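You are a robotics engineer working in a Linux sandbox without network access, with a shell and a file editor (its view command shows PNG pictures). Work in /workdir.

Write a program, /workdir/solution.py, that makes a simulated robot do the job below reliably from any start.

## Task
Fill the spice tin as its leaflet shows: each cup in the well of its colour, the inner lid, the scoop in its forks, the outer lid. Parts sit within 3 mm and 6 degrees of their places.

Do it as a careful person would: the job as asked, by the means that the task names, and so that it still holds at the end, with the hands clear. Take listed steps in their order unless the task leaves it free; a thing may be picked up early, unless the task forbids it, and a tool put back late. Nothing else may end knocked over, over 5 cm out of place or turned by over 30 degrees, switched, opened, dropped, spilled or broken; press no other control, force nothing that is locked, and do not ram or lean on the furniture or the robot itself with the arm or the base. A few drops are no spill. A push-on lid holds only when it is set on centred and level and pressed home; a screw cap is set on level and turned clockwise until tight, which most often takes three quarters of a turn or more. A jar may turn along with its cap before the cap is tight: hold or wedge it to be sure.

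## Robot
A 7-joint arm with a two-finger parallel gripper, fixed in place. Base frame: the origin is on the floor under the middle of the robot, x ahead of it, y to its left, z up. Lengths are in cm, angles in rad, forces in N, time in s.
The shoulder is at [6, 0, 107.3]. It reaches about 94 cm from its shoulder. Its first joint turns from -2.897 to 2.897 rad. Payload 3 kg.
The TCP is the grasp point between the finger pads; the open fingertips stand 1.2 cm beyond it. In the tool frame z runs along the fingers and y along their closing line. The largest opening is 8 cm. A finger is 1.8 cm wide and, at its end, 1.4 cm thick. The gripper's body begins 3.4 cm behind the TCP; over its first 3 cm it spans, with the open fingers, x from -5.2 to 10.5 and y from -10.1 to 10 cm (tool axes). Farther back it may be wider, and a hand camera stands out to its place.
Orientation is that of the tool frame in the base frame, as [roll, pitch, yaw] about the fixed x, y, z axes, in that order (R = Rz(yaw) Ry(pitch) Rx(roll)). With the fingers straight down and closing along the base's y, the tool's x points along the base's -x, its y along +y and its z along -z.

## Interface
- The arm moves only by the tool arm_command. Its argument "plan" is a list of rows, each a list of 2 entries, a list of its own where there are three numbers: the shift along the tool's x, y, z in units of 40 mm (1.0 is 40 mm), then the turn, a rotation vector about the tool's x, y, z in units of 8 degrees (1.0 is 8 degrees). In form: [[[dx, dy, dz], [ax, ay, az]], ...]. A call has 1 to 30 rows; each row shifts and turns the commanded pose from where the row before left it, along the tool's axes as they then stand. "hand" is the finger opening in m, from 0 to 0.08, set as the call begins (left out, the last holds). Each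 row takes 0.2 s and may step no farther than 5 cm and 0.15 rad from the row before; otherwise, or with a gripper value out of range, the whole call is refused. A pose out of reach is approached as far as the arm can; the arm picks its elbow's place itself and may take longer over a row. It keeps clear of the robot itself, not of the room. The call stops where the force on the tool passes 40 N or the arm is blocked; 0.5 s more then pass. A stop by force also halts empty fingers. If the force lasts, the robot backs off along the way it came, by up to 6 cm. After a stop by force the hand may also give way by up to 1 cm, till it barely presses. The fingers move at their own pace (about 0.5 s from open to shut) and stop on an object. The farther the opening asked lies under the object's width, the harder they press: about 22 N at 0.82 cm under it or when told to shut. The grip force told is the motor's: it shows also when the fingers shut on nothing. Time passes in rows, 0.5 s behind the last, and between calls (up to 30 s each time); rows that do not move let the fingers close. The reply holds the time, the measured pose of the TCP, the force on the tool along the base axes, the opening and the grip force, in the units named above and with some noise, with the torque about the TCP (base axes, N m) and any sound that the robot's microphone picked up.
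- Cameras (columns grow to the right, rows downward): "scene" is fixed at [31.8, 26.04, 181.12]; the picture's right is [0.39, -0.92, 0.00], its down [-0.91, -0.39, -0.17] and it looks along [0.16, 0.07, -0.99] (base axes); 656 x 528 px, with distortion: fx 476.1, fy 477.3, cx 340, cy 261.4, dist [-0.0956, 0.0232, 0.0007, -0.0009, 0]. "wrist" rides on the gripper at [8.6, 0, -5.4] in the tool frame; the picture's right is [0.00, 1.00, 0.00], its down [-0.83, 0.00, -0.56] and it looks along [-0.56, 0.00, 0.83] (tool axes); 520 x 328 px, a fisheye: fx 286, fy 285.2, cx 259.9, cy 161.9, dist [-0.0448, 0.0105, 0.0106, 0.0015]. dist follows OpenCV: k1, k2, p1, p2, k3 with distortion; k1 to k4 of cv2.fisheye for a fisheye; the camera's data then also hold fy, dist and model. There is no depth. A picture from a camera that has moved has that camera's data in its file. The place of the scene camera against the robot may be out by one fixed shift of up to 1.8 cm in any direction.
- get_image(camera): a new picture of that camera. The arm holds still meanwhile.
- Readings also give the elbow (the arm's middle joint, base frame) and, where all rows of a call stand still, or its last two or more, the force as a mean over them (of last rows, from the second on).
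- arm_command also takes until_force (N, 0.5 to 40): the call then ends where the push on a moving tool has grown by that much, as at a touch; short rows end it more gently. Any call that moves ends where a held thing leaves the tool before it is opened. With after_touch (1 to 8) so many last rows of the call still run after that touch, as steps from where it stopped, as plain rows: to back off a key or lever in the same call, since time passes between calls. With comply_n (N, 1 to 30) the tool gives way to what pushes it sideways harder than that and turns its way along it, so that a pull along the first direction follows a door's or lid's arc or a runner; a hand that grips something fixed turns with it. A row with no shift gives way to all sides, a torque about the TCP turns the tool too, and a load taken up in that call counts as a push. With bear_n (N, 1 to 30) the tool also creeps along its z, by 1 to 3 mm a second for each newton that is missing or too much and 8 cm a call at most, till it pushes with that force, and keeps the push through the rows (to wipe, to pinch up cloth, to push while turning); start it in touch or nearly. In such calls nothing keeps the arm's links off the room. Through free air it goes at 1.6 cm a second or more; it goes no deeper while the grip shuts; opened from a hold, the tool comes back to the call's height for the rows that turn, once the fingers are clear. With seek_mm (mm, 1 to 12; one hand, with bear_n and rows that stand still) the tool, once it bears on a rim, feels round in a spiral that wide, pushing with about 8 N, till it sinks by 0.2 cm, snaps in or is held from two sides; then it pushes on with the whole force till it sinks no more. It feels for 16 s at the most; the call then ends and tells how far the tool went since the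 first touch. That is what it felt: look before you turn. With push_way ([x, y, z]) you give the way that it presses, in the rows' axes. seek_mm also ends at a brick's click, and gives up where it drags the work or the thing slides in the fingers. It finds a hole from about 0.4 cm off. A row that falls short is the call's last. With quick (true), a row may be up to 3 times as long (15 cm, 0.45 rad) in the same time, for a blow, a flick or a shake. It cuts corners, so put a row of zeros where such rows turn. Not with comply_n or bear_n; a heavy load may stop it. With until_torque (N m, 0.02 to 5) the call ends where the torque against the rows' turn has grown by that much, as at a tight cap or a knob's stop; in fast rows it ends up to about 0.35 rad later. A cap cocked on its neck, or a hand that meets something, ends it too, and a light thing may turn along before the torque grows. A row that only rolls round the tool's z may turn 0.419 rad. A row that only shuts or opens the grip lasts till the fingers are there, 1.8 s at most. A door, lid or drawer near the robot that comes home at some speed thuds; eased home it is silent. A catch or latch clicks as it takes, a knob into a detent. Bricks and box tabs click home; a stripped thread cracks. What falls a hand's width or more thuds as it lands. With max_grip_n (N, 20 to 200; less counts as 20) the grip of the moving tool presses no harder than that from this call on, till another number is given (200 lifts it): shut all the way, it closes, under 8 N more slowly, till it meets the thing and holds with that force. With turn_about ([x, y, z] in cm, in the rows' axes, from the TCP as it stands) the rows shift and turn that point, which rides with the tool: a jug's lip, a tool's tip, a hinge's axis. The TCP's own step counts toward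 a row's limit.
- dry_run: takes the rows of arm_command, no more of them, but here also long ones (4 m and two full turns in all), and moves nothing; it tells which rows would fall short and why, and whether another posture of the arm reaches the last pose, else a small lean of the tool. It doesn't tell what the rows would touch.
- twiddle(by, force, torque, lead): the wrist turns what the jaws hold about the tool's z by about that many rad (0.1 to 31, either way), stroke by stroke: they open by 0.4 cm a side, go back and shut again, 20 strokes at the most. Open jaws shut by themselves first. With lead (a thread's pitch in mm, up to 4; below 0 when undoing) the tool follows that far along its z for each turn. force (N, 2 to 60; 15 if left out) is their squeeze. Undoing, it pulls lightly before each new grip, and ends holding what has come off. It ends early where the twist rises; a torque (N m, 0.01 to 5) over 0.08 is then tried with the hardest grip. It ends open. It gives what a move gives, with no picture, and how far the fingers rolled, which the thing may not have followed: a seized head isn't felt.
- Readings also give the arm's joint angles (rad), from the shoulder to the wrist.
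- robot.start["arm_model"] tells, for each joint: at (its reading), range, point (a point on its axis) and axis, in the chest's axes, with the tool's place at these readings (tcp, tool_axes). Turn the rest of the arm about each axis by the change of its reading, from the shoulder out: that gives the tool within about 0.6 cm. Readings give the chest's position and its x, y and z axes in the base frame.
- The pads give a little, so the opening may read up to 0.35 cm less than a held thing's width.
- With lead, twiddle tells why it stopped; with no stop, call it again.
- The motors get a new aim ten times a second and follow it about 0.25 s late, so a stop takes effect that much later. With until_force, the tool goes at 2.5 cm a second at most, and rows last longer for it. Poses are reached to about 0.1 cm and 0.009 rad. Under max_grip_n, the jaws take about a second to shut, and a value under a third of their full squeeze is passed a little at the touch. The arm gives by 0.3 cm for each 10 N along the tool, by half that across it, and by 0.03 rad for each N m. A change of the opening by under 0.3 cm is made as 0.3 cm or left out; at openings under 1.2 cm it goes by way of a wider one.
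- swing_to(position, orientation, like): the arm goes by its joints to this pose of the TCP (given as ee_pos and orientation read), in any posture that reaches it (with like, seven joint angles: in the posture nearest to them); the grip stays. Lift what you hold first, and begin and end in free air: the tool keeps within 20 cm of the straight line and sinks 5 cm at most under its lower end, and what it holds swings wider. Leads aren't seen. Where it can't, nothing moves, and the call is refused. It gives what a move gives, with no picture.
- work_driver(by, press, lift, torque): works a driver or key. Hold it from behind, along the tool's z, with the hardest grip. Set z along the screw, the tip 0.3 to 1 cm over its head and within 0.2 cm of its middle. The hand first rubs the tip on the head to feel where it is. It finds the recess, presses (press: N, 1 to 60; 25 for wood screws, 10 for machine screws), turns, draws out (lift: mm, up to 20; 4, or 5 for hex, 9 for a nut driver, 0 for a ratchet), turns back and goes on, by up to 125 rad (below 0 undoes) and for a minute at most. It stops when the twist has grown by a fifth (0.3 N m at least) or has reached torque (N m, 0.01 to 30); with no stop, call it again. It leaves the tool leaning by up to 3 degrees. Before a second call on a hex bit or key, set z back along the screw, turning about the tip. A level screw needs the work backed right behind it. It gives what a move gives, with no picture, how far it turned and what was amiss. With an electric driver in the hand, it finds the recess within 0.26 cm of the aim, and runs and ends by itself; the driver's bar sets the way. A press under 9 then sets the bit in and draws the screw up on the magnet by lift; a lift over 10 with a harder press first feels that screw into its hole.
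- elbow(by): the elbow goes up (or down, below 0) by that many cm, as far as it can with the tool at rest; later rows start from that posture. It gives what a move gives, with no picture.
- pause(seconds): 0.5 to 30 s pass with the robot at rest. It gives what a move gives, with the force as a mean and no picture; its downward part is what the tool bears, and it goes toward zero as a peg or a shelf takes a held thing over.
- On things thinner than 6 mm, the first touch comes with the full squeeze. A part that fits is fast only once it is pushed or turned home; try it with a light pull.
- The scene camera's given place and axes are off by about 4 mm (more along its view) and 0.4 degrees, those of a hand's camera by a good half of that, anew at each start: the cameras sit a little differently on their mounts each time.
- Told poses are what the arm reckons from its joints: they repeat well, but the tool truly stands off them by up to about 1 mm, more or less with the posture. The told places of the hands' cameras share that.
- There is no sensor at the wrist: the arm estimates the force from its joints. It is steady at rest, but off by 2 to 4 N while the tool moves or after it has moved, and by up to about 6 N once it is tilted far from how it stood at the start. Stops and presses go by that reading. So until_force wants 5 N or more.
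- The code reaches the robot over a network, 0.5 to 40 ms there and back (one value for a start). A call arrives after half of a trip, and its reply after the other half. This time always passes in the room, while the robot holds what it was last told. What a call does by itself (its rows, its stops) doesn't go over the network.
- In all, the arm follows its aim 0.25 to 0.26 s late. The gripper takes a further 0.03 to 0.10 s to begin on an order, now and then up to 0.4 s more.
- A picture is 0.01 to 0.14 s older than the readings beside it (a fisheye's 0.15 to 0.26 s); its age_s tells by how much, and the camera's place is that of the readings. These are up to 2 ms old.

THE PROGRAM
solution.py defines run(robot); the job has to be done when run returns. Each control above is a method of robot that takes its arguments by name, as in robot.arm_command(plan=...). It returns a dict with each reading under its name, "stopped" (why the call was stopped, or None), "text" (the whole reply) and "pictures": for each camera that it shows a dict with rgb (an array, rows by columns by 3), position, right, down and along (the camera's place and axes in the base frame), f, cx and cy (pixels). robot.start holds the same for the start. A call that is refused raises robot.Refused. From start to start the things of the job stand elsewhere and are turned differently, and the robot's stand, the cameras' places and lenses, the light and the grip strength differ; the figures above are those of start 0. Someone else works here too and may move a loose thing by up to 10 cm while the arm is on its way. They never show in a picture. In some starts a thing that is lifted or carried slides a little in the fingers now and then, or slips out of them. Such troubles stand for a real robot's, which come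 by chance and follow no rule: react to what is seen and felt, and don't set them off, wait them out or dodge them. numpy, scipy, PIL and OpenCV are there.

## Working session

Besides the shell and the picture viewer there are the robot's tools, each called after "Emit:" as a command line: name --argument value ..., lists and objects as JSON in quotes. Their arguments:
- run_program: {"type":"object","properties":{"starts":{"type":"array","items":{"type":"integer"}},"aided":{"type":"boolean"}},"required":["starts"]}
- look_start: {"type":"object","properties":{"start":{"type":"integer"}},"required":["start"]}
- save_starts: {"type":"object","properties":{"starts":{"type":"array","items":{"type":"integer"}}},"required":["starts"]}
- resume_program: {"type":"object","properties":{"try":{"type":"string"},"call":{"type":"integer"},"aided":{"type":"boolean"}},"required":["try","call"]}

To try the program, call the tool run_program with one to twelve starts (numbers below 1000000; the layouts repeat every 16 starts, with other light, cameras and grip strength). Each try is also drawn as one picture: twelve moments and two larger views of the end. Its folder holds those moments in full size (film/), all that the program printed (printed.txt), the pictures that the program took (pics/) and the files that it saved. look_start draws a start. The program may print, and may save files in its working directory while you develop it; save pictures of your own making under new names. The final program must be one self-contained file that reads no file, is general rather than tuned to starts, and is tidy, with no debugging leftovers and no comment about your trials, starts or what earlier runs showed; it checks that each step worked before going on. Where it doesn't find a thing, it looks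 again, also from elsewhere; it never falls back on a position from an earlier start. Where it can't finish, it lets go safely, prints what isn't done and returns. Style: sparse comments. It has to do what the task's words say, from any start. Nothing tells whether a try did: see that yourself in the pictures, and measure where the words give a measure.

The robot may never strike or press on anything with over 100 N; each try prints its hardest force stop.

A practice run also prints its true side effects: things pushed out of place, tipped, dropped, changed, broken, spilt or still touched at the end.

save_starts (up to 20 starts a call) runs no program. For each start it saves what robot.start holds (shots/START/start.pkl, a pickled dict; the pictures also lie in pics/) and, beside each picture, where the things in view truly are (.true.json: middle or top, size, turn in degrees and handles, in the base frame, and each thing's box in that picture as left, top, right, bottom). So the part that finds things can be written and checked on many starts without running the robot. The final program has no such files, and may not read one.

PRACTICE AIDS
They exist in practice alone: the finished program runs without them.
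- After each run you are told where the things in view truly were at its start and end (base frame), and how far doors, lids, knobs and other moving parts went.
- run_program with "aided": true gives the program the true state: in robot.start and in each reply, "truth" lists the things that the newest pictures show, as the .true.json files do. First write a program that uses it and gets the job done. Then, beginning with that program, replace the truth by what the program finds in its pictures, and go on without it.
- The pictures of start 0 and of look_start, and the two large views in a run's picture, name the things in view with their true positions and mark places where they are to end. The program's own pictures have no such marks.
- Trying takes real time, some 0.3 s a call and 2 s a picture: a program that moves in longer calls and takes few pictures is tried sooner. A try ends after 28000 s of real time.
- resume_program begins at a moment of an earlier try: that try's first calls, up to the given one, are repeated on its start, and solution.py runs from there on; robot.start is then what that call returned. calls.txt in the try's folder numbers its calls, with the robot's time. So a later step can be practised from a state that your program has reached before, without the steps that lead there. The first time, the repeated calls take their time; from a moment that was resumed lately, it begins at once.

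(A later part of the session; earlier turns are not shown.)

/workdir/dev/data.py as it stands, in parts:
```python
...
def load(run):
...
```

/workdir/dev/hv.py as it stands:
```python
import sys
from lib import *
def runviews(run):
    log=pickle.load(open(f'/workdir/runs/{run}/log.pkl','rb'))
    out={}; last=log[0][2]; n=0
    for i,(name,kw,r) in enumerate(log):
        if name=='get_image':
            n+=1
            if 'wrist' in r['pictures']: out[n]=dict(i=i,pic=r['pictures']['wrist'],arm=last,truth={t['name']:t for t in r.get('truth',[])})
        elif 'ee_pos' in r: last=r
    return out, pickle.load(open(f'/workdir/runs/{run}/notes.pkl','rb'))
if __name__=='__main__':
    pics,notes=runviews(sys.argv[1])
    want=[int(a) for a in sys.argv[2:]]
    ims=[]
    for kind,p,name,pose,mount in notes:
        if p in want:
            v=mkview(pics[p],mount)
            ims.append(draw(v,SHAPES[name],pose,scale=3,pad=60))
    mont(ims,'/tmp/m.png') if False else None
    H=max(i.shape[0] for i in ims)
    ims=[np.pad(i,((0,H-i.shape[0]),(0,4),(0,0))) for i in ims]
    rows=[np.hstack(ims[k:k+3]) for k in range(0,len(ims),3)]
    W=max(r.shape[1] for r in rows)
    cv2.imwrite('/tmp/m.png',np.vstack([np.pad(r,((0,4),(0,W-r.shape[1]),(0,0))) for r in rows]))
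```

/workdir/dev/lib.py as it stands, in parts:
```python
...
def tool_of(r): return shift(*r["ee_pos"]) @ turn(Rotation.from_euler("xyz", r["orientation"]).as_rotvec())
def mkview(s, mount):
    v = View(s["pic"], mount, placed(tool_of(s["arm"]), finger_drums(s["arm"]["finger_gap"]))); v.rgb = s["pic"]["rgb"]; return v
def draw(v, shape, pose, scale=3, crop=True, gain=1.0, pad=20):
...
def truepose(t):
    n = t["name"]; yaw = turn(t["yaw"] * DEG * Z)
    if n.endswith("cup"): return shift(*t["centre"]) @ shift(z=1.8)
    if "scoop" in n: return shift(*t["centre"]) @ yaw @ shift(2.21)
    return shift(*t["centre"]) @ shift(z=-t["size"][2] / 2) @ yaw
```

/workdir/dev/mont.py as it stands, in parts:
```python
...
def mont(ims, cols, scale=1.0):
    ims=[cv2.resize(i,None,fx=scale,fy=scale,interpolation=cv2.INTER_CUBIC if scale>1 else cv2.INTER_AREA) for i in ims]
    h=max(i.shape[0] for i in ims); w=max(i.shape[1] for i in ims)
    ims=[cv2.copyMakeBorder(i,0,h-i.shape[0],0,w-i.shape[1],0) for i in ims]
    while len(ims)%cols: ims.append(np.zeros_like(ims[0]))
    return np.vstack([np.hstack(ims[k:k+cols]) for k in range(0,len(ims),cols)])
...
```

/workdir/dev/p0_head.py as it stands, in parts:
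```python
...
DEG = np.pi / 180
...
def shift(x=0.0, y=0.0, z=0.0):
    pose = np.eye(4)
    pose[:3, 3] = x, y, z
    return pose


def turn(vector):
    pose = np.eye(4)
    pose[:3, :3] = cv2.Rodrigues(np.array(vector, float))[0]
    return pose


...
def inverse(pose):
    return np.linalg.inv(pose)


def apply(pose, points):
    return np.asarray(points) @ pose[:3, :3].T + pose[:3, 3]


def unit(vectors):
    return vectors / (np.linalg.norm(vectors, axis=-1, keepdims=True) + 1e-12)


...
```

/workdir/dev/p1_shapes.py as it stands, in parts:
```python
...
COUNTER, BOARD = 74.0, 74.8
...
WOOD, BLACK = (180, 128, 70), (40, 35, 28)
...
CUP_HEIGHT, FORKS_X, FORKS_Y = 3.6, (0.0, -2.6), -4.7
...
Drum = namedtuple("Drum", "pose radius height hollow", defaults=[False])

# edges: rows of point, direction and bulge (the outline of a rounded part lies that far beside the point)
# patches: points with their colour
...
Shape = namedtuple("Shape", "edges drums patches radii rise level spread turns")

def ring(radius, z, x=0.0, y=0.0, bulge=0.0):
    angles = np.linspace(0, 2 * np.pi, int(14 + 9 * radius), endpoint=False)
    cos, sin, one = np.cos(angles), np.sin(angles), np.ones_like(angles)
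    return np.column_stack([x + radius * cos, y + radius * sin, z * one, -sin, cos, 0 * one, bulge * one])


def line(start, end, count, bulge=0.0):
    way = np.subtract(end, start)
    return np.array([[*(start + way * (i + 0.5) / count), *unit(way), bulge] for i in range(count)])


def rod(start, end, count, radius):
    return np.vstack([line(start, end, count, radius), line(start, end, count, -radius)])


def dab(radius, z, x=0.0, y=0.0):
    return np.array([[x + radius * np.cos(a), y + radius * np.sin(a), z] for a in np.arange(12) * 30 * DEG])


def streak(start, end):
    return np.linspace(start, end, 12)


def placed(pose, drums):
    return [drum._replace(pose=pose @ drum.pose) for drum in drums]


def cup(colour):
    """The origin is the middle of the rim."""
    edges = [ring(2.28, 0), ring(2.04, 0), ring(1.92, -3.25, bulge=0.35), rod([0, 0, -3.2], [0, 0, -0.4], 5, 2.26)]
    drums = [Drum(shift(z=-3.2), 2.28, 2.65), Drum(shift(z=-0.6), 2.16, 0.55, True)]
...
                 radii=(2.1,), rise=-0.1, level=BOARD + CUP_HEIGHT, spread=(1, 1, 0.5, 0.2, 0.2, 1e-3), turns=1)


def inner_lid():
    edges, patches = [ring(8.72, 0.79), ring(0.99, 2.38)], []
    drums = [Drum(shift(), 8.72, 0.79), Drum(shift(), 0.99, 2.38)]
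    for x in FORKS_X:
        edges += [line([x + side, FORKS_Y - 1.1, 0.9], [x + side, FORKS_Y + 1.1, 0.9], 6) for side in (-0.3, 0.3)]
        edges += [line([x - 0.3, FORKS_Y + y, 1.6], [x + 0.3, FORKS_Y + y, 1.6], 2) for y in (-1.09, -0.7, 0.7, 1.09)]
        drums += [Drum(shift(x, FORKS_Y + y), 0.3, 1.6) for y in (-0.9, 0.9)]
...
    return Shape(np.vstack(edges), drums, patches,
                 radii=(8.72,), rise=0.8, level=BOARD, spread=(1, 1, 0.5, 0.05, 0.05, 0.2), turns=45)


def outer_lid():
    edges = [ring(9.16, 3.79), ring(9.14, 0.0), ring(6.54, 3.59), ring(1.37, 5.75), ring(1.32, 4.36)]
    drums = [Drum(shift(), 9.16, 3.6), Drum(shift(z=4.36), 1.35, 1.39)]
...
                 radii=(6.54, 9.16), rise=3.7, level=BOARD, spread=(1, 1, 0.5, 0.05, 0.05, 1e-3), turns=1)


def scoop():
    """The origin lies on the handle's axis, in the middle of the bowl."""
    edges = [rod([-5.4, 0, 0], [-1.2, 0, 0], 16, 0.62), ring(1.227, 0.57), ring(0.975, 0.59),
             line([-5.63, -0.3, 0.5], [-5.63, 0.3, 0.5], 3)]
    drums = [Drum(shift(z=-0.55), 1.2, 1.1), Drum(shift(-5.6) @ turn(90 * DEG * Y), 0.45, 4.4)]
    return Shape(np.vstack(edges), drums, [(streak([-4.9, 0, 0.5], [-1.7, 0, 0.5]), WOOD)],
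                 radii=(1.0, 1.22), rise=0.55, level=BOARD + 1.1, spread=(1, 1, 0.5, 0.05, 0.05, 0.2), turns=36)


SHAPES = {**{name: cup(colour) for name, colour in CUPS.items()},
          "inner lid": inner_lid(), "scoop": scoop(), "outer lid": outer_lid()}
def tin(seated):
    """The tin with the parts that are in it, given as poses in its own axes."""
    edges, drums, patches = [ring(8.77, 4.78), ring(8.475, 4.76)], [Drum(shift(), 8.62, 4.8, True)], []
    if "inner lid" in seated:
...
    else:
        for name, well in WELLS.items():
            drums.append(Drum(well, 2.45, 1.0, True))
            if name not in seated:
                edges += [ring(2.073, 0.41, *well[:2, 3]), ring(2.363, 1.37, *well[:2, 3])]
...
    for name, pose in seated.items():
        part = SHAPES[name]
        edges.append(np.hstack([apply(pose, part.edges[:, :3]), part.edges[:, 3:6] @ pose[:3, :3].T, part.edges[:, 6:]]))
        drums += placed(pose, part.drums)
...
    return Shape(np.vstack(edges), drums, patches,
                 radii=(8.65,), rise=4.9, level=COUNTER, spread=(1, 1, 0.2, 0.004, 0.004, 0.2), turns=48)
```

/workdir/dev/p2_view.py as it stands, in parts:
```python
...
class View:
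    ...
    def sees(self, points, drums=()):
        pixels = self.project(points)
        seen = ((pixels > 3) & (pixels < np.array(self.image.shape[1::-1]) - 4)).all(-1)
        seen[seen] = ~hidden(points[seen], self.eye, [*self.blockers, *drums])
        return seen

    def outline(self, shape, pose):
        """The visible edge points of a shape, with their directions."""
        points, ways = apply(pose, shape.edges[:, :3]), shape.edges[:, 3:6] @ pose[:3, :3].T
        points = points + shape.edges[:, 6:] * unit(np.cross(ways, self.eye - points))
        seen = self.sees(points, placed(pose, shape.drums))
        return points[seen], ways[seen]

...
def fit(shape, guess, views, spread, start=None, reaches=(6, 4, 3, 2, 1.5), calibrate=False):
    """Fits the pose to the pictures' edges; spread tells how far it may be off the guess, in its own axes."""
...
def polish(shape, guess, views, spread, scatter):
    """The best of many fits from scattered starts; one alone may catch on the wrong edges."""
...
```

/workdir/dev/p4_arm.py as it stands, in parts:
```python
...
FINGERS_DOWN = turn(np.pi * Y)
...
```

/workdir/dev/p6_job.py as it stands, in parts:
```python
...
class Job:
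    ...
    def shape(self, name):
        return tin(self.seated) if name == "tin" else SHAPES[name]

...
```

```bash
cd /workdir/dev && cat > t25.py <<'E'
from hv import *
ims=[]
for run,ps in [('010_start0',(83,84,90)),('010_start6',(83,84,94))]:
    pics,notes=runviews(run); mount=notes[0][4]
    for p in ps:
        s=pics[p]; v=mkview(s,mount); tool=tool_of(s['arm'])
        ins=[n for n in notes if n[0]=='inspect' and n[1]<p][-1][3]
        print(run,p,(inverse(ins)@tool)[:3,3])
        pose=ins if p==83 else tool@inverse(shift((inverse(ins)@tool)[0,3],0.03,tool[2,3]-(75.92 if p!=90 else 75.35))@FINGERS_DOWN)
        v.blockers=[Drum(shift(z=500),1,1)]
        ims.append(draw(v,SHAPES['scoop'],pose,scale=6,pad=110,gain=1.3))
cv2.imwrite('/tmp/m.png',mont(ims,3))
E
python t25.py
```

```text
010_start0 83 [-3.49 -0.04  4.3 ]
010_start0 84 [-3.54 -0.06  0.83]
010_start0 90 [-3.56 -0.02  0.87]
010_start6 83 [-3.46  0.    4.34]
010_start6 84 [-3.54  0.08  0.75]
010_start6 94 [-3.46  0.04  0.85]
```

View /tmp/m.png

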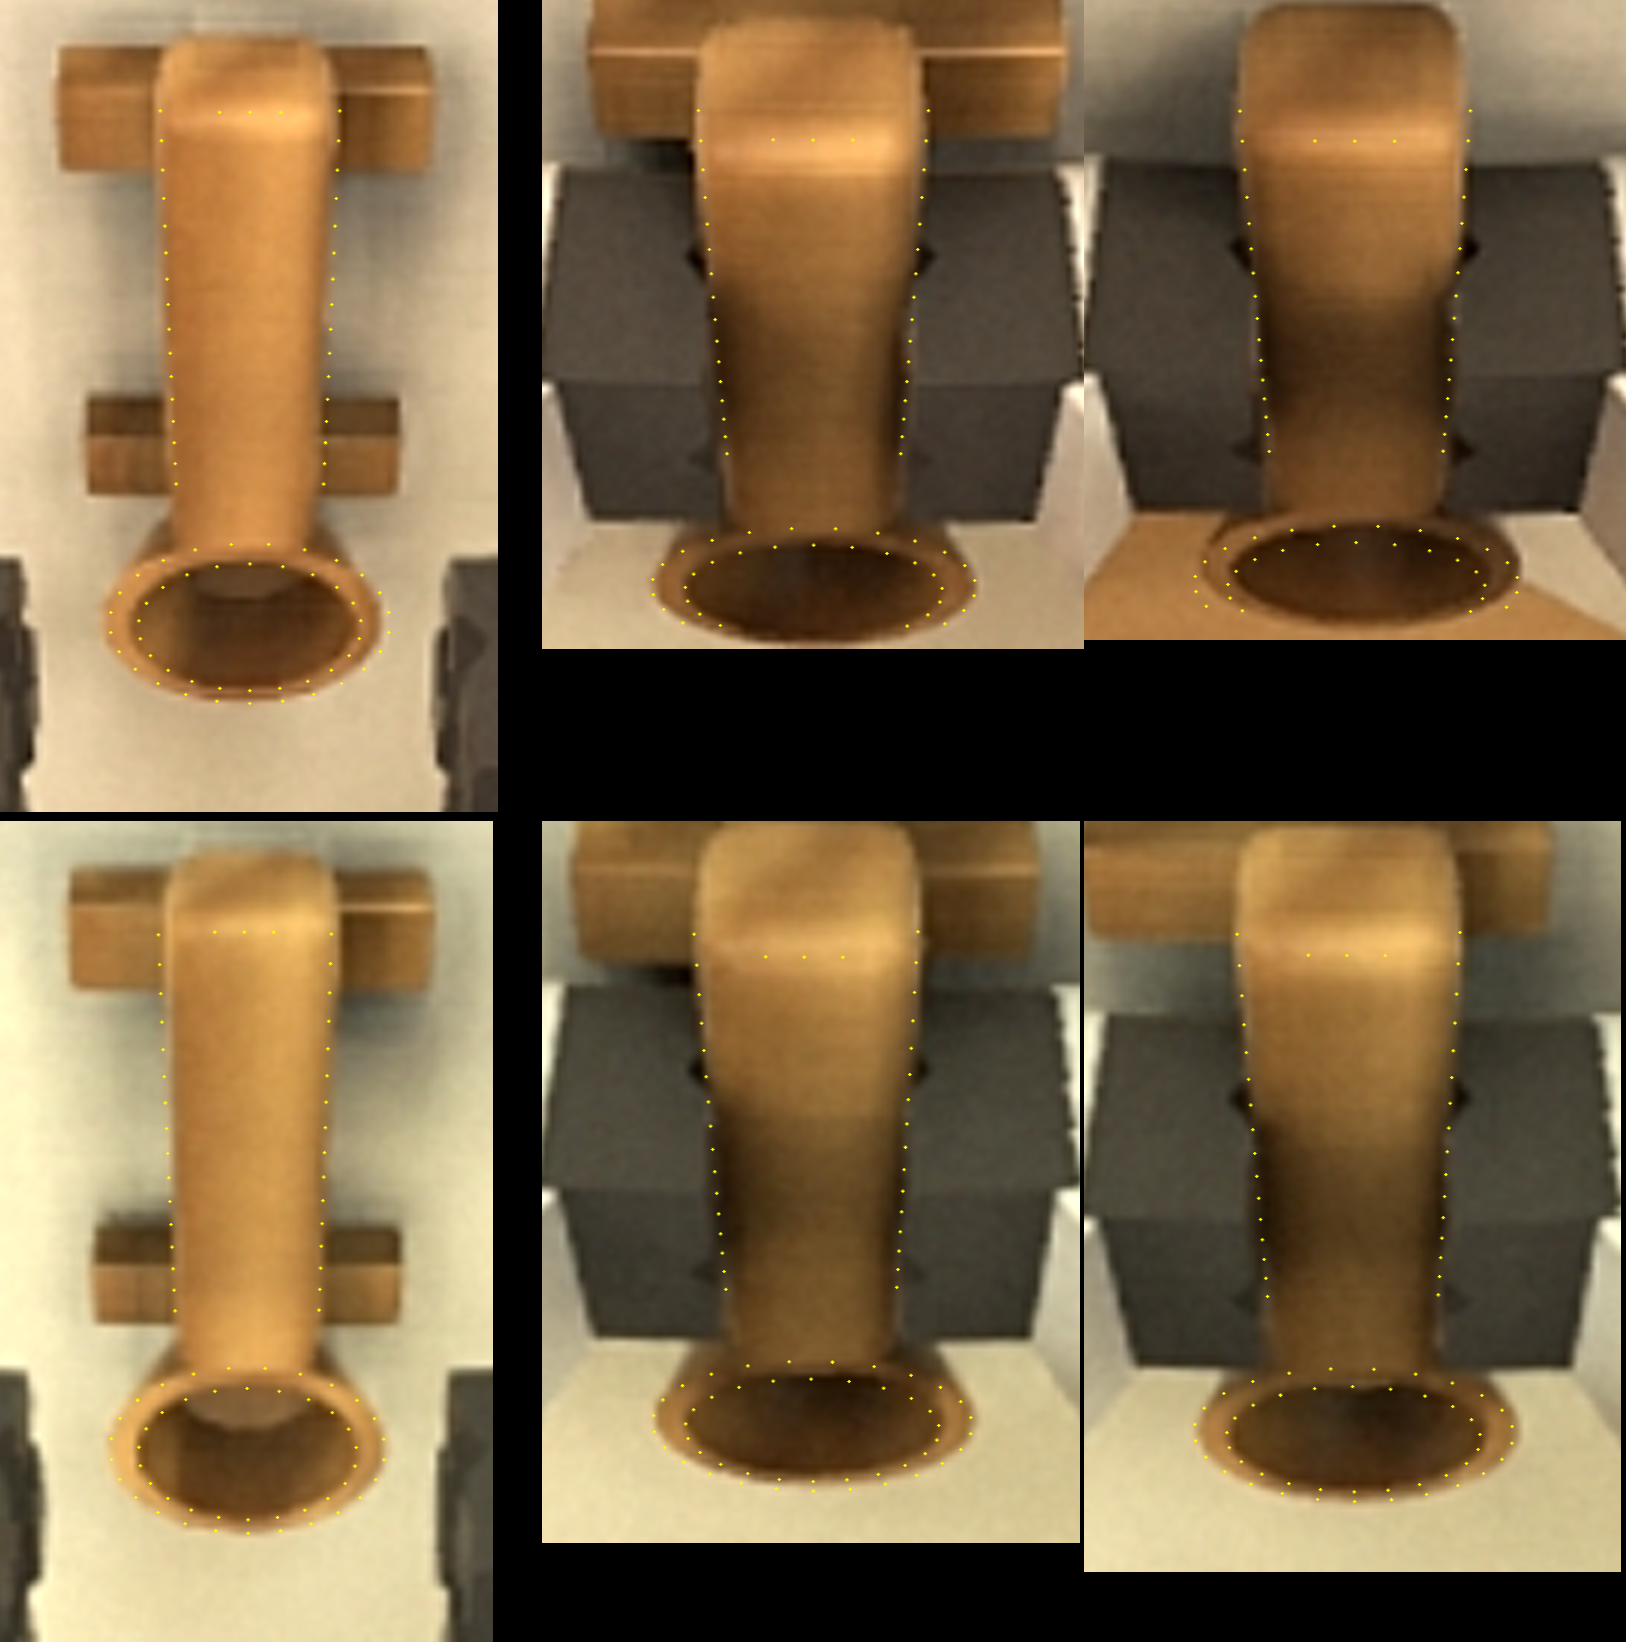

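```bash
cd /workdir/dev && python - <<'E'
s=open('p1_shapes.py').read()
s=s.replace("# edges: rows of point, direction and bulge (the outline of a rounded part lies that far beside the point)",
"# edges: rows of point, direction, the side that it shows from (zero for any) and bulge\n#   (the outline of a rounded part lies that far beside the point)")
a=s.index('def ring('); b=s.index('def dab(')
s=s[:a]+'''def ring(radius, z, x=0.0, y=0.0, bulge=0.0):
    angles = np.linspace(0, 2 * np.pi, int(14 + 9 * radius), endpoint=False)
    return np.array([[x + radius * cos, y + radius * sin, z, -sin, cos, 0, 0, 0, 0, bulge]
                     for cos, sin in zip(np.cos(angles), np.sin(angles))])


def line(start, end, side=(0, 0, 0), bulge=0.0):
    way = np.subtract(end, start)
    count = int(np.linalg.norm(way) / 0.25) + 1
    return np.array([[*(start + way * (i + 0.5) / count), *unit(way), *side, bulge] for i in range(count)])


def block(middle, size, rounding=0.0):
    """The upper and lower edges of a box; of rounded ones only those that make its outline."""
    half, edges = np.array(size) / 2 - rounding, []
    for side, up in product((X, Y, -X, -Y), (Z, -Z)):
        centre, along = middle + (side + up) * half, np.cross(Z, side) * half
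        shows = side if up[2] < 0 else -side * (rounding > 0)
        edges.append(line(centre - along, centre + along, shows, rounding))
    return np.vstack(edges)


'''+s[b:]
s=s.replace("rod([0, 0, -3.2], [0, 0, -0.4], 5, 2.26)]","\n             line([0, 0, -3.2], [0, 0, -0.4], bulge=2.27)[::2], line([0, 0, -3.2], [0, 0, -0.4], bulge=-2.27)[::2]]").replace("0.35), \n","0.35),\n")
a=s.index('def inner_lid'); b=s.index('def outer_lid')
s=s[:a]+'''def inner_lid(FY=FORKS_Y, X0=0.0, X1=-2.6, W=0.6, G=1.4, T=0.4, BED=1.0, TOP=1.6, PL=0.79, R=8.72, KR=0.99, KT=2.38):
    edges, patches = [ring(R, PL), ring(KR, KT)], []
    drums = [Drum(shift(), 8.72, PL), Drum(shift(), 0.99, 2.38)]
    for x in (X0, X1):
        edges.append(block([x, FY, (PL + BED) / 2 + 0.01], [W, G + 2 * T, BED - PL]))
        for y in (FY - (G + T) / 2, FY + (G + T) / 2):
            edges.append(block([x, y, (BED + TOP) / 2], [W, T, TOP - BED]))
            edges += [line([x + dx, y + dy, BED], [x + dx, y + dy, TOP]) for dx, dy in product((-W / 2, W / 2), (-T / 2, T / 2))]
            drums.append(Drum(shift(x, y), 0.3, TOP))
        patches.append((streak([x, FORKS_Y - 0.5, 1], [x, FORKS_Y + 0.5, 1]), WOOD))
    return Shape(np.vstack(edges), drums, patches,
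                 radii=(8.72,), rise=0.8, level=BOARD, spread=(1, 1, 0.5, 0.05, 0.05, 0.2), turns=45)


'''+s[b:]
a=s.index('def scoop'); b=s.index('SHAPES = ')
s=s[:a]+'''def scoop(END=-5.7, W=1.2, H=1.1, RD=0.2, RO=1.22, RI=0.98, ZO=0.55, ZI=0.55):
    """The origin lies on the handle's axis, in the middle of the bowl."""
    handle = block([(END - 0.6) / 2, 0, 0], [-END - 0.6, W, H], rounding=RD)
    edges = [handle[handle[:, 0] < -1.3], ring(RO, ZO), ring(RI, ZI)]
    drums = [Drum(shift(z=-0.55), 1.1, 1.1), Drum(shift(-5.5) @ turn(90 * DEG * Y), 0.45, 4.4)]
    return Shape(np.vstack(edges), drums, [(streak([-4.9, 0, 0.55], [-1.7, 0, 0.55]), WOOD)],
                 radii=(1.0, 1.22), rise=0.55, level=BOARD + 1.1, spread=(1, 1, 0.5, 0.05, 0.05, 0.2), turns=36)


'''+s[b:]
s=s.replace('''        edges.append(np.hstack([apply(pose, part.edges[:, :3]), part.edges[:, 3:6] @ pose[:3, :3].T, part.edges[:, 6:]]))
''','''        edges.append(np.hstack(edges_at(pose, part.edges)))
''')
s=s.replace('''def cup(colour):''','''def edges_at(pose, edges):
    points, ways, sides, bulges = np.hsplit(edges, [3, 6, 9])
    return apply(pose, points), ways @ pose[:3, :3].T, sides @ pose[:3, :3].T, bulges


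def cup(colour):''')
open('p1_shapes.py','w').write(s)
s=open('p2_view.py').read()
a=s.index('        points, ways = apply(pose, shape.edges'); b=s.index('        return points[seen], ways[seen]')
s=s[:a]+'''        points, ways, sides, bulges = edges_at(pose, shape.edges)
        points = points + bulges * unit(np.cross(ways, self.eye - points))
        seen = self.sees(points, placed(pose, shape.drums)) & ((sides * (self.eye - points)).sum(1) >= 0)
'''+s[b:]
open('p2_view.py','w').write(s)
E
cat > t26.py <<'E'
from hv import *
import sys
from multiprocessing import Pool
M = pickle.load(open("/tmp/mounts.pkl", "rb"))
which=sys.argv[1]
name={'lid':'inner lid','scoop':'scoop'}[which]; tn={'lid':'inner lid','scoop':'wooden spice scoop'}[which]
make={'lid':inner_lid,'scoop':scoop}[which]
G=[]
for r in RUNS:
    st,sh=load(r); S=[s for s in sh if s['tag']==tn][-2:]
    V=[mkview(s,M[r]) for s in S]; k=SHAPES[name]
    g=truepose(S[-1]['truth'][tn]); p=polish(k,g,V,k.spread,np.array(k.spread)*[.1,.1,.3,1,1,.1]).pose
    G.append((V,p,k.spread))
for run in ('010_start0','010_start6'):
    pics,notes=runviews(run); mount=notes[0][4]; n=0
    for i,(kind,p,nm,pose,_) in enumerate(notes):
        if which=='lid' and kind=='tin' and 'inner lid' in nm and n<3:
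            v=mkview(pics[p],mount); v.blockers+=placed(notes[i-1][3],SHAPES['scoop'].drums); n+=1
            v2=mkview(pics[p+1],mount); v2.blockers+=placed(notes[i+1][3],SHAPES['scoop'].drums)
            G.append(([v,v2],pose@nm['inner lid'],(0.2,0.2,0.1,0.005,0.005,0.05)))
        if which=='lid' and kind=='hand' and nm==name: G.append(([mkview(pics[p],mount)],pose,(0.05,0.05,0.1,0.02,0.02,0.05)))
        if which=='scoop' and kind=='inspect' and nm==name and n<4:
            G.append(([mkview(pics[q],mount) for q in (p-1,p,p+1)],pose,(0.2,0.2,0.1,0.02,0.02,0.05))); n+=1
            if p+2 in pics: G.append(([mkview(pics[p+2],mount)],pose,(0.05,0.1,0.05,0.02,0.02,0.05)))
import inspect as _i
P={k:v.default for k,v in _i.signature(make).parameters.items()}
def score(P):
    k=make(**P); 
    if which=='lid': k=k._replace(edges=np.vstack([k.edges[:115][::2],k.edges[115:]]))
    return np.mean([fit(k,p,V,sp,reaches=(2,1.5,1.5)).score for V,p,sp in G])
best=score(P); print(len(G),best)
with Pool(2) as pool:
  for step in (0.06,0.04,0.03,0.02,0.015):
    for key in P:
        c=[{**P,key:P[key]+d} for d in (-step,step)]; s=pool.map(score,c)
        if max(s)>best: best=max(s); P=c[int(np.argmax(s))]
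    print(round(best,4),{k:round(v,3) for k,v in P.items()},flush=True)
E
export OMP_NUM_THREADS=1 OPENBLAS_NUM_THREADS=1; time python t26.py lid; time python t26.py scoop
```

```text
32 0.551904394952516
0.5633 {'FY': -4.7, 'X0': 0.0, 'X1': -2.6, 'W': 0.6, 'G': 1.34, 'T': 0.4, 'BED': 1.0, 'TOP': 1.6, 'PL': 0.73, 'R': 8.72, 'KR': 0.99, 'KT': 2.32}
0.5638 {'FY': -4.7, 'X0': 0.0, 'X1': -2.6, 'W': 0.6, 'G': 1.34, 'T': 0.4, 'BED': 1.0, 'TOP': 1.56, 'PL': 0.73, 'R': 8.72, 'KR': 0.99, 'KT': 2.32}
0.5743 {'FY': -4.7, 'X0': 0.0, 'X1': -2.6, 'W': 0.6, 'G': 1.37, 'T': 0.4, 'BED': 0.97, 'TOP': 1.56, 'PL': 0.73, 'R': 8.72, 'KR': 0.99, 'KT': 2.32}
0.5743 {'FY': -4.7, 'X0': 0.0, 'X1': -2.6, 'W': 0.6, 'G': 1.37, 'T': 0.4, 'BED': 0.97, 'TOP': 1.56, 'PL': 0.73, 'R': 8.72, 'KR': 0.99, 'KT': 2.32}
0.5754 {'FY': -4.7, 'X0': 0.0, 'X1': -2.6, 'W': 0.585, 'G': 1.37, 'T': 0.4, 'BED': 0.985, 'TOP': 1.56, 'PL': 0.73, 'R': 8.735, 'KR': 0.99, 'KT': 2.32}
32 0.6669586177459935
0.6739 {'END': -5.64, 'W': 1.2, 'H': 1.04, 'RD': 0.2, 'RO': 1.22, 'RI': 0.98, 'ZO': 0.55, 'ZI': 0.55}
0.6821 {'END': -5.68, 'W': 1.2, 'H': 1.04, 'RD': 0.2, 'RO': 1.22, 'RI': 0.98, 'ZO': 0.51, 'ZI': 0.55}
0.686 {'END': -5.68, 'W': 1.2, 'H': 1.01, 'RD': 0.2, 'RO': 1.22, 'RI': 0.98, 'ZO': 0.51, 'ZI': 0.55}
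0.686 {'END': -5.68, 'W': 1.2, 'H': 1.01, 'RD': 0.2, 'RO': 1.22, 'RI': 0.98, 'ZO': 0.51, 'ZI': 0.55}
0.686 {'END': -5.68, 'W': 1.2, 'H': 1.01, 'RD': 0.2, 'RO': 1.22, 'RI': 0.98, 'ZO': 0.51, 'ZI': 0.55}
real	0m19.188s
user	0m28.587s
sys	0m0.407s

real	0m9.844s
user	0m14.468s
sys	0m0.231s
```

```bash
cd /workdir/dev && ls && wc -l p*.py && cat p0*.py p1*.py
```

```text
base.py
build.sh
bundle.py
collect.py
data.py
dbg_rec.py
hv.py
lib.py
m1.py
m2.py
m3.py
m4.py
mont.py
moved.py
p0_head.py
p1_shapes.py
p2_view.py
p3_find.py
p4_arm.py
p5_plan.py
p6_job.py
pv.py
s1.py
s2.py
show.py
t1.py
t10.py
t11.py
t12.py
t13.py
t14.py
t2.py
t20.py
t21.py
t22.py
t23.py
t24.py
t25.py
t26.py
t3.py
t4.py
t5.py
t6.py
t7.py
t8.py
t9.py
vis.py
x_leaf.py
x_reach.py
   78 p0_head.py
  125 p1_shapes.py
  130 p2_view.py
   74 p3_find.py
  127 p4_arm.py
   88 p5_plan.py
  313 p6_job.py
   15 pv.py
  950 total
"""Fills the spice tin: middle cup, six ring cups, inner lid, scoop, outer lid.

Lengths are in cm and angles in rad; a pose is a 4 x 4 matrix. Parts are found in the hand
camera's pictures by fitting the edges of their known shapes.
"""
from collections import namedtuple
from functools import lru_cache
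from itertools import product

import cv2
import numpy as np
from scipy.spatial.transform import Rotation

DEG = np.pi / 180
X, Y, Z = np.eye(3)


class Trouble(Exception):
    """A step that did not work out."""


# ---------------------------------------------------------------- geometry

def shift(x=0.0, y=0.0, z=0.0):
    pose = np.eye(4)
    pose[:3, 3] = x, y, z
    return pose


def turn(vector):
    pose = np.eye(4)
    pose[:3, :3] = cv2.Rodrigues(np.array(vector, float))[0]
    return pose


def moved(pose, step):
    return pose @ shift(*step[:3]) @ turn(step[3:])


def step_to(start, end):
    step = inverse(start) @ end
    return np.array([*step[:3, 3], *Rotation.from_matrix(step[:3, :3]).as_rotvec()])


def between(start, end, share):
    return moved(start, share * step_to(start, end))


def inverse(pose):
    return np.linalg.inv(pose)


def apply(pose, points):
    return np.asarray(points) @ pose[:3, :3].T + pose[:3, 3]


def unit(vectors):
    return vectors / (np.linalg.norm(vectors, axis=-1, keepdims=True) + 1e-12)


def wrap(angle, middle=0.0):
    return (angle - middle + np.pi) % (2 * np.pi) - np.pi + middle


def yaw_of(pose):
    return np.arctan2(pose[..., 1, 0] - pose[..., 0, 1], pose[..., 0, 0] + pose[..., 1, 1])


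def tilt_of(pose):
    return np.arccos(np.clip(pose[2, 2], -1, 1))


def levelled(pose):
    return shift(*pose[:3, 3]) @ turn(yaw_of(pose) * Z)


def apart(a, b):
    return np.linalg.norm(a[:2, 3] - b[:2, 3])


# ---------------------------------------------------------------- shapes

COUNTER, BOARD = 74.0, 74.8
CUPS = {"turmeric cup": (172, 110, 20), "chilli cup": (160, 52, 36), "cardamom cup": (92, 95, 41),
        "salt cup": (220, 205, 170), "cumin cup": (87, 54, 30), "mustard seed cup": (58, 49, 40),
        "rose petal cup": (150, 67, 73)}
WOOD, BLACK = (180, 128, 70), (40, 35, 28)
WELLS = dict(zip(CUPS, [shift(z=0.4)] + [turn(i * 60 * DEG * Z) @ shift(5.785, 0, 0.4) for i in range(6)]))
CUP_HEIGHT, FORKS_X, FORKS_Y = 3.6, (0.0, -2.6), -4.7

# An upright cylinder on its pose; a hollow one is a bare wall.
Drum = namedtuple("Drum", "pose radius height hollow", defaults=[False])

# edges: rows of point, direction, the side that it shows from (zero for any) and bulge
#   (the outline of a rounded part lies that far beside the point)
# patches: points with their colour
# radii, rise: the circles that the part is spotted by, and their height over its origin
# level: the height of the origin at rest
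# spread: how far a first guess of the pose may be off
# turns: how many ways round to try
Shape = namedtuple("Shape", "edges drums patches radii rise level spread turns")


def ring(radius, z, x=0.0, y=0.0, bulge=0.0):
    angles = np.linspace(0, 2 * np.pi, int(14 + 9 * radius), endpoint=False)
    return np.array([[x + radius * cos, y + radius * sin, z, -sin, cos, 0, 0, 0, 0, bulge]
                     for cos, sin in zip(np.cos(angles), np.sin(angles))])


def line(start, end, side=(0, 0, 0), bulge=0.0):
    way = np.subtract(end, start)
    count = int(np.linalg.norm(way) / 0.25) + 1
    return np.array([[*(start + way * (i + 0.5) / count), *unit(way), *side, bulge] for i in range(count)])


def block(middle, size, rounding=0.0):
    """The upper and lower edges of a box; of rounded ones only those that make its outline."""
    half, edges = np.array(size) / 2 - rounding, []
    for side, up in product((X, Y, -X, -Y), (Z, -Z)):
        centre, along = middle + (side + up) * half, np.cross(Z, side) * half
        shows = side if up[2] < 0 else -side * (rounding > 0)
        edges.append(line(centre - along, centre + along, shows, rounding))
    return np.vstack(edges)


def dab(radius, z, x=0.0, y=0.0):
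    return np.array([[x + radius * np.cos(a), y + radius * np.sin(a), z] for a in np.arange(12) * 30 * DEG])


def streak(start, end):
    return np.linspace(start, end, 12)


def placed(pose, drums):
    return [drum._replace(pose=pose @ drum.pose) for drum in drums]


def edges_at(pose, edges):
    points, ways, sides, bulges = np.hsplit(edges, [3, 6, 9])
    return apply(pose, points), ways @ pose[:3, :3].T, sides @ pose[:3, :3].T, bulges


def cup(colour):
    """The origin is the middle of the rim."""
    edges = [ring(2.28, 0), ring(2.04, 0), ring(1.92, -3.25, bulge=0.35),
             line([0, 0, -3.2], [0, 0, -0.4], bulge=2.27)[::2], line([0, 0, -3.2], [0, 0, -0.4], bulge=-2.27)[::2]]
    drums = [Drum(shift(z=-3.2), 2.28, 2.65), Drum(shift(z=-0.6), 2.16, 0.55, True)]
    return Shape(np.vstack(edges), drums, [(dab(0.8, -0.5), colour)],
                 radii=(2.1,), rise=-0.1, level=BOARD + CUP_HEIGHT, spread=(1, 1, 0.5, 0.2, 0.2, 1e-3), turns=1)


def inner_lid(FY=FORKS_Y, X0=0.0, X1=-2.6, W=0.6, G=1.4, T=0.4, BED=1.0, TOP=1.6, PL=0.79, R=8.72, KR=0.99, KT=2.38):
    edges, patches = [ring(R, PL), ring(KR, KT)], []
    drums = [Drum(shift(), 8.72, PL), Drum(shift(), 0.99, 2.38)]
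    for x in (X0, X1):
        edges.append(block([x, FY, (PL + BED) / 2 + 0.01], [W, G + 2 * T, BED - PL]))
        for y in (FY - (G + T) / 2, FY + (G + T) / 2):
            edges.append(block([x, y, (BED + TOP) / 2], [W, T, TOP - BED]))
            edges += [line([x + dx, y + dy, BED], [x + dx, y + dy, TOP]) for dx, dy in product((-W / 2, W / 2), (-T / 2, T / 2))]
            drums.append(Drum(shift(x, y), 0.3, TOP))
        patches.append((streak([x, FORKS_Y - 0.5, 1], [x, FORKS_Y + 0.5, 1]), WOOD))
    return Shape(np.vstack(edges), drums, patches,
                 radii=(8.72,), rise=0.8, level=BOARD, spread=(1, 1, 0.5, 0.05, 0.05, 0.2), turns=45)


def outer_lid():
    edges = [ring(9.16, 3.79), ring(9.14, 0.0), ring(6.54, 3.59), ring(1.37, 5.75), ring(1.32, 4.36)]
    drums = [Drum(shift(), 9.16, 3.6), Drum(shift(z=4.36), 1.35, 1.39)]
    return Shape(np.vstack(edges), drums, [(dab(0.9, 5.75), BLACK)],
                 radii=(6.54, 9.16), rise=3.7, level=BOARD, spread=(1, 1, 0.5, 0.05, 0.05, 1e-3), turns=1)


def scoop(END=-5.7, W=1.2, H=1.1, RD=0.2, RO=1.22, RI=0.98, ZO=0.55, ZI=0.55):
    """The origin lies on the handle's axis, in the middle of the bowl."""
    handle = block([(END - 0.6) / 2, 0, 0], [-END - 0.6, W, H], rounding=RD)
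    edges = [handle[handle[:, 0] < -1.3], ring(RO, ZO), ring(RI, ZI)]
    drums = [Drum(shift(z=-0.55), 1.1, 1.1), Drum(shift(-5.5) @ turn(90 * DEG * Y), 0.45, 4.4)]
    return Shape(np.vstack(edges), drums, [(streak([-4.9, 0, 0.55], [-1.7, 0, 0.55]), WOOD)],
                 radii=(1.0, 1.22), rise=0.55, level=BOARD + 1.1, spread=(1, 1, 0.5, 0.05, 0.05, 0.2), turns=36)


SHAPES = {**{name: cup(colour) for name, colour in CUPS.items()},
          "inner lid": inner_lid(), "scoop": scoop(), "outer lid": outer_lid()}


def tin(seated):
    """The tin with the parts that are in it, given as poses in its own axes."""
    edges, drums, patches = [ring(8.77, 4.78), ring(8.475, 4.76)], [Drum(shift(), 8.62, 4.8, True)], []
    if "inner lid" in seated:
        edges, seated = [ring(9.0, 3.4, bulge=0.2)], {name: seated[name] for name in seated if name not in CUPS}
    else:
        for name, well in WELLS.items():
            drums.append(Drum(well, 2.45, 1.0, True))
            if name not in seated:
                edges += [ring(2.073, 0.41, *well[:2, 3]), ring(2.363, 1.37, *well[:2, 3])]
                patches.append((dab(1.0, 0.41, *well[:2, 3]), 0.7 * np.array(CUPS[name]) + 5))
    for name, pose in seated.items():
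        part = SHAPES[name]
        edges.append(np.hstack(edges_at(pose, part.edges)))
        drums += placed(pose, part.drums)
        patches += [(apply(pose, points), colour) for points, colour in part.patches]
    return Shape(np.vstack(edges), drums, patches,
                 radii=(8.65,), rise=4.9, level=COUNTER, spread=(1, 1, 0.2, 0.004, 0.004, 0.2), turns=48)
```

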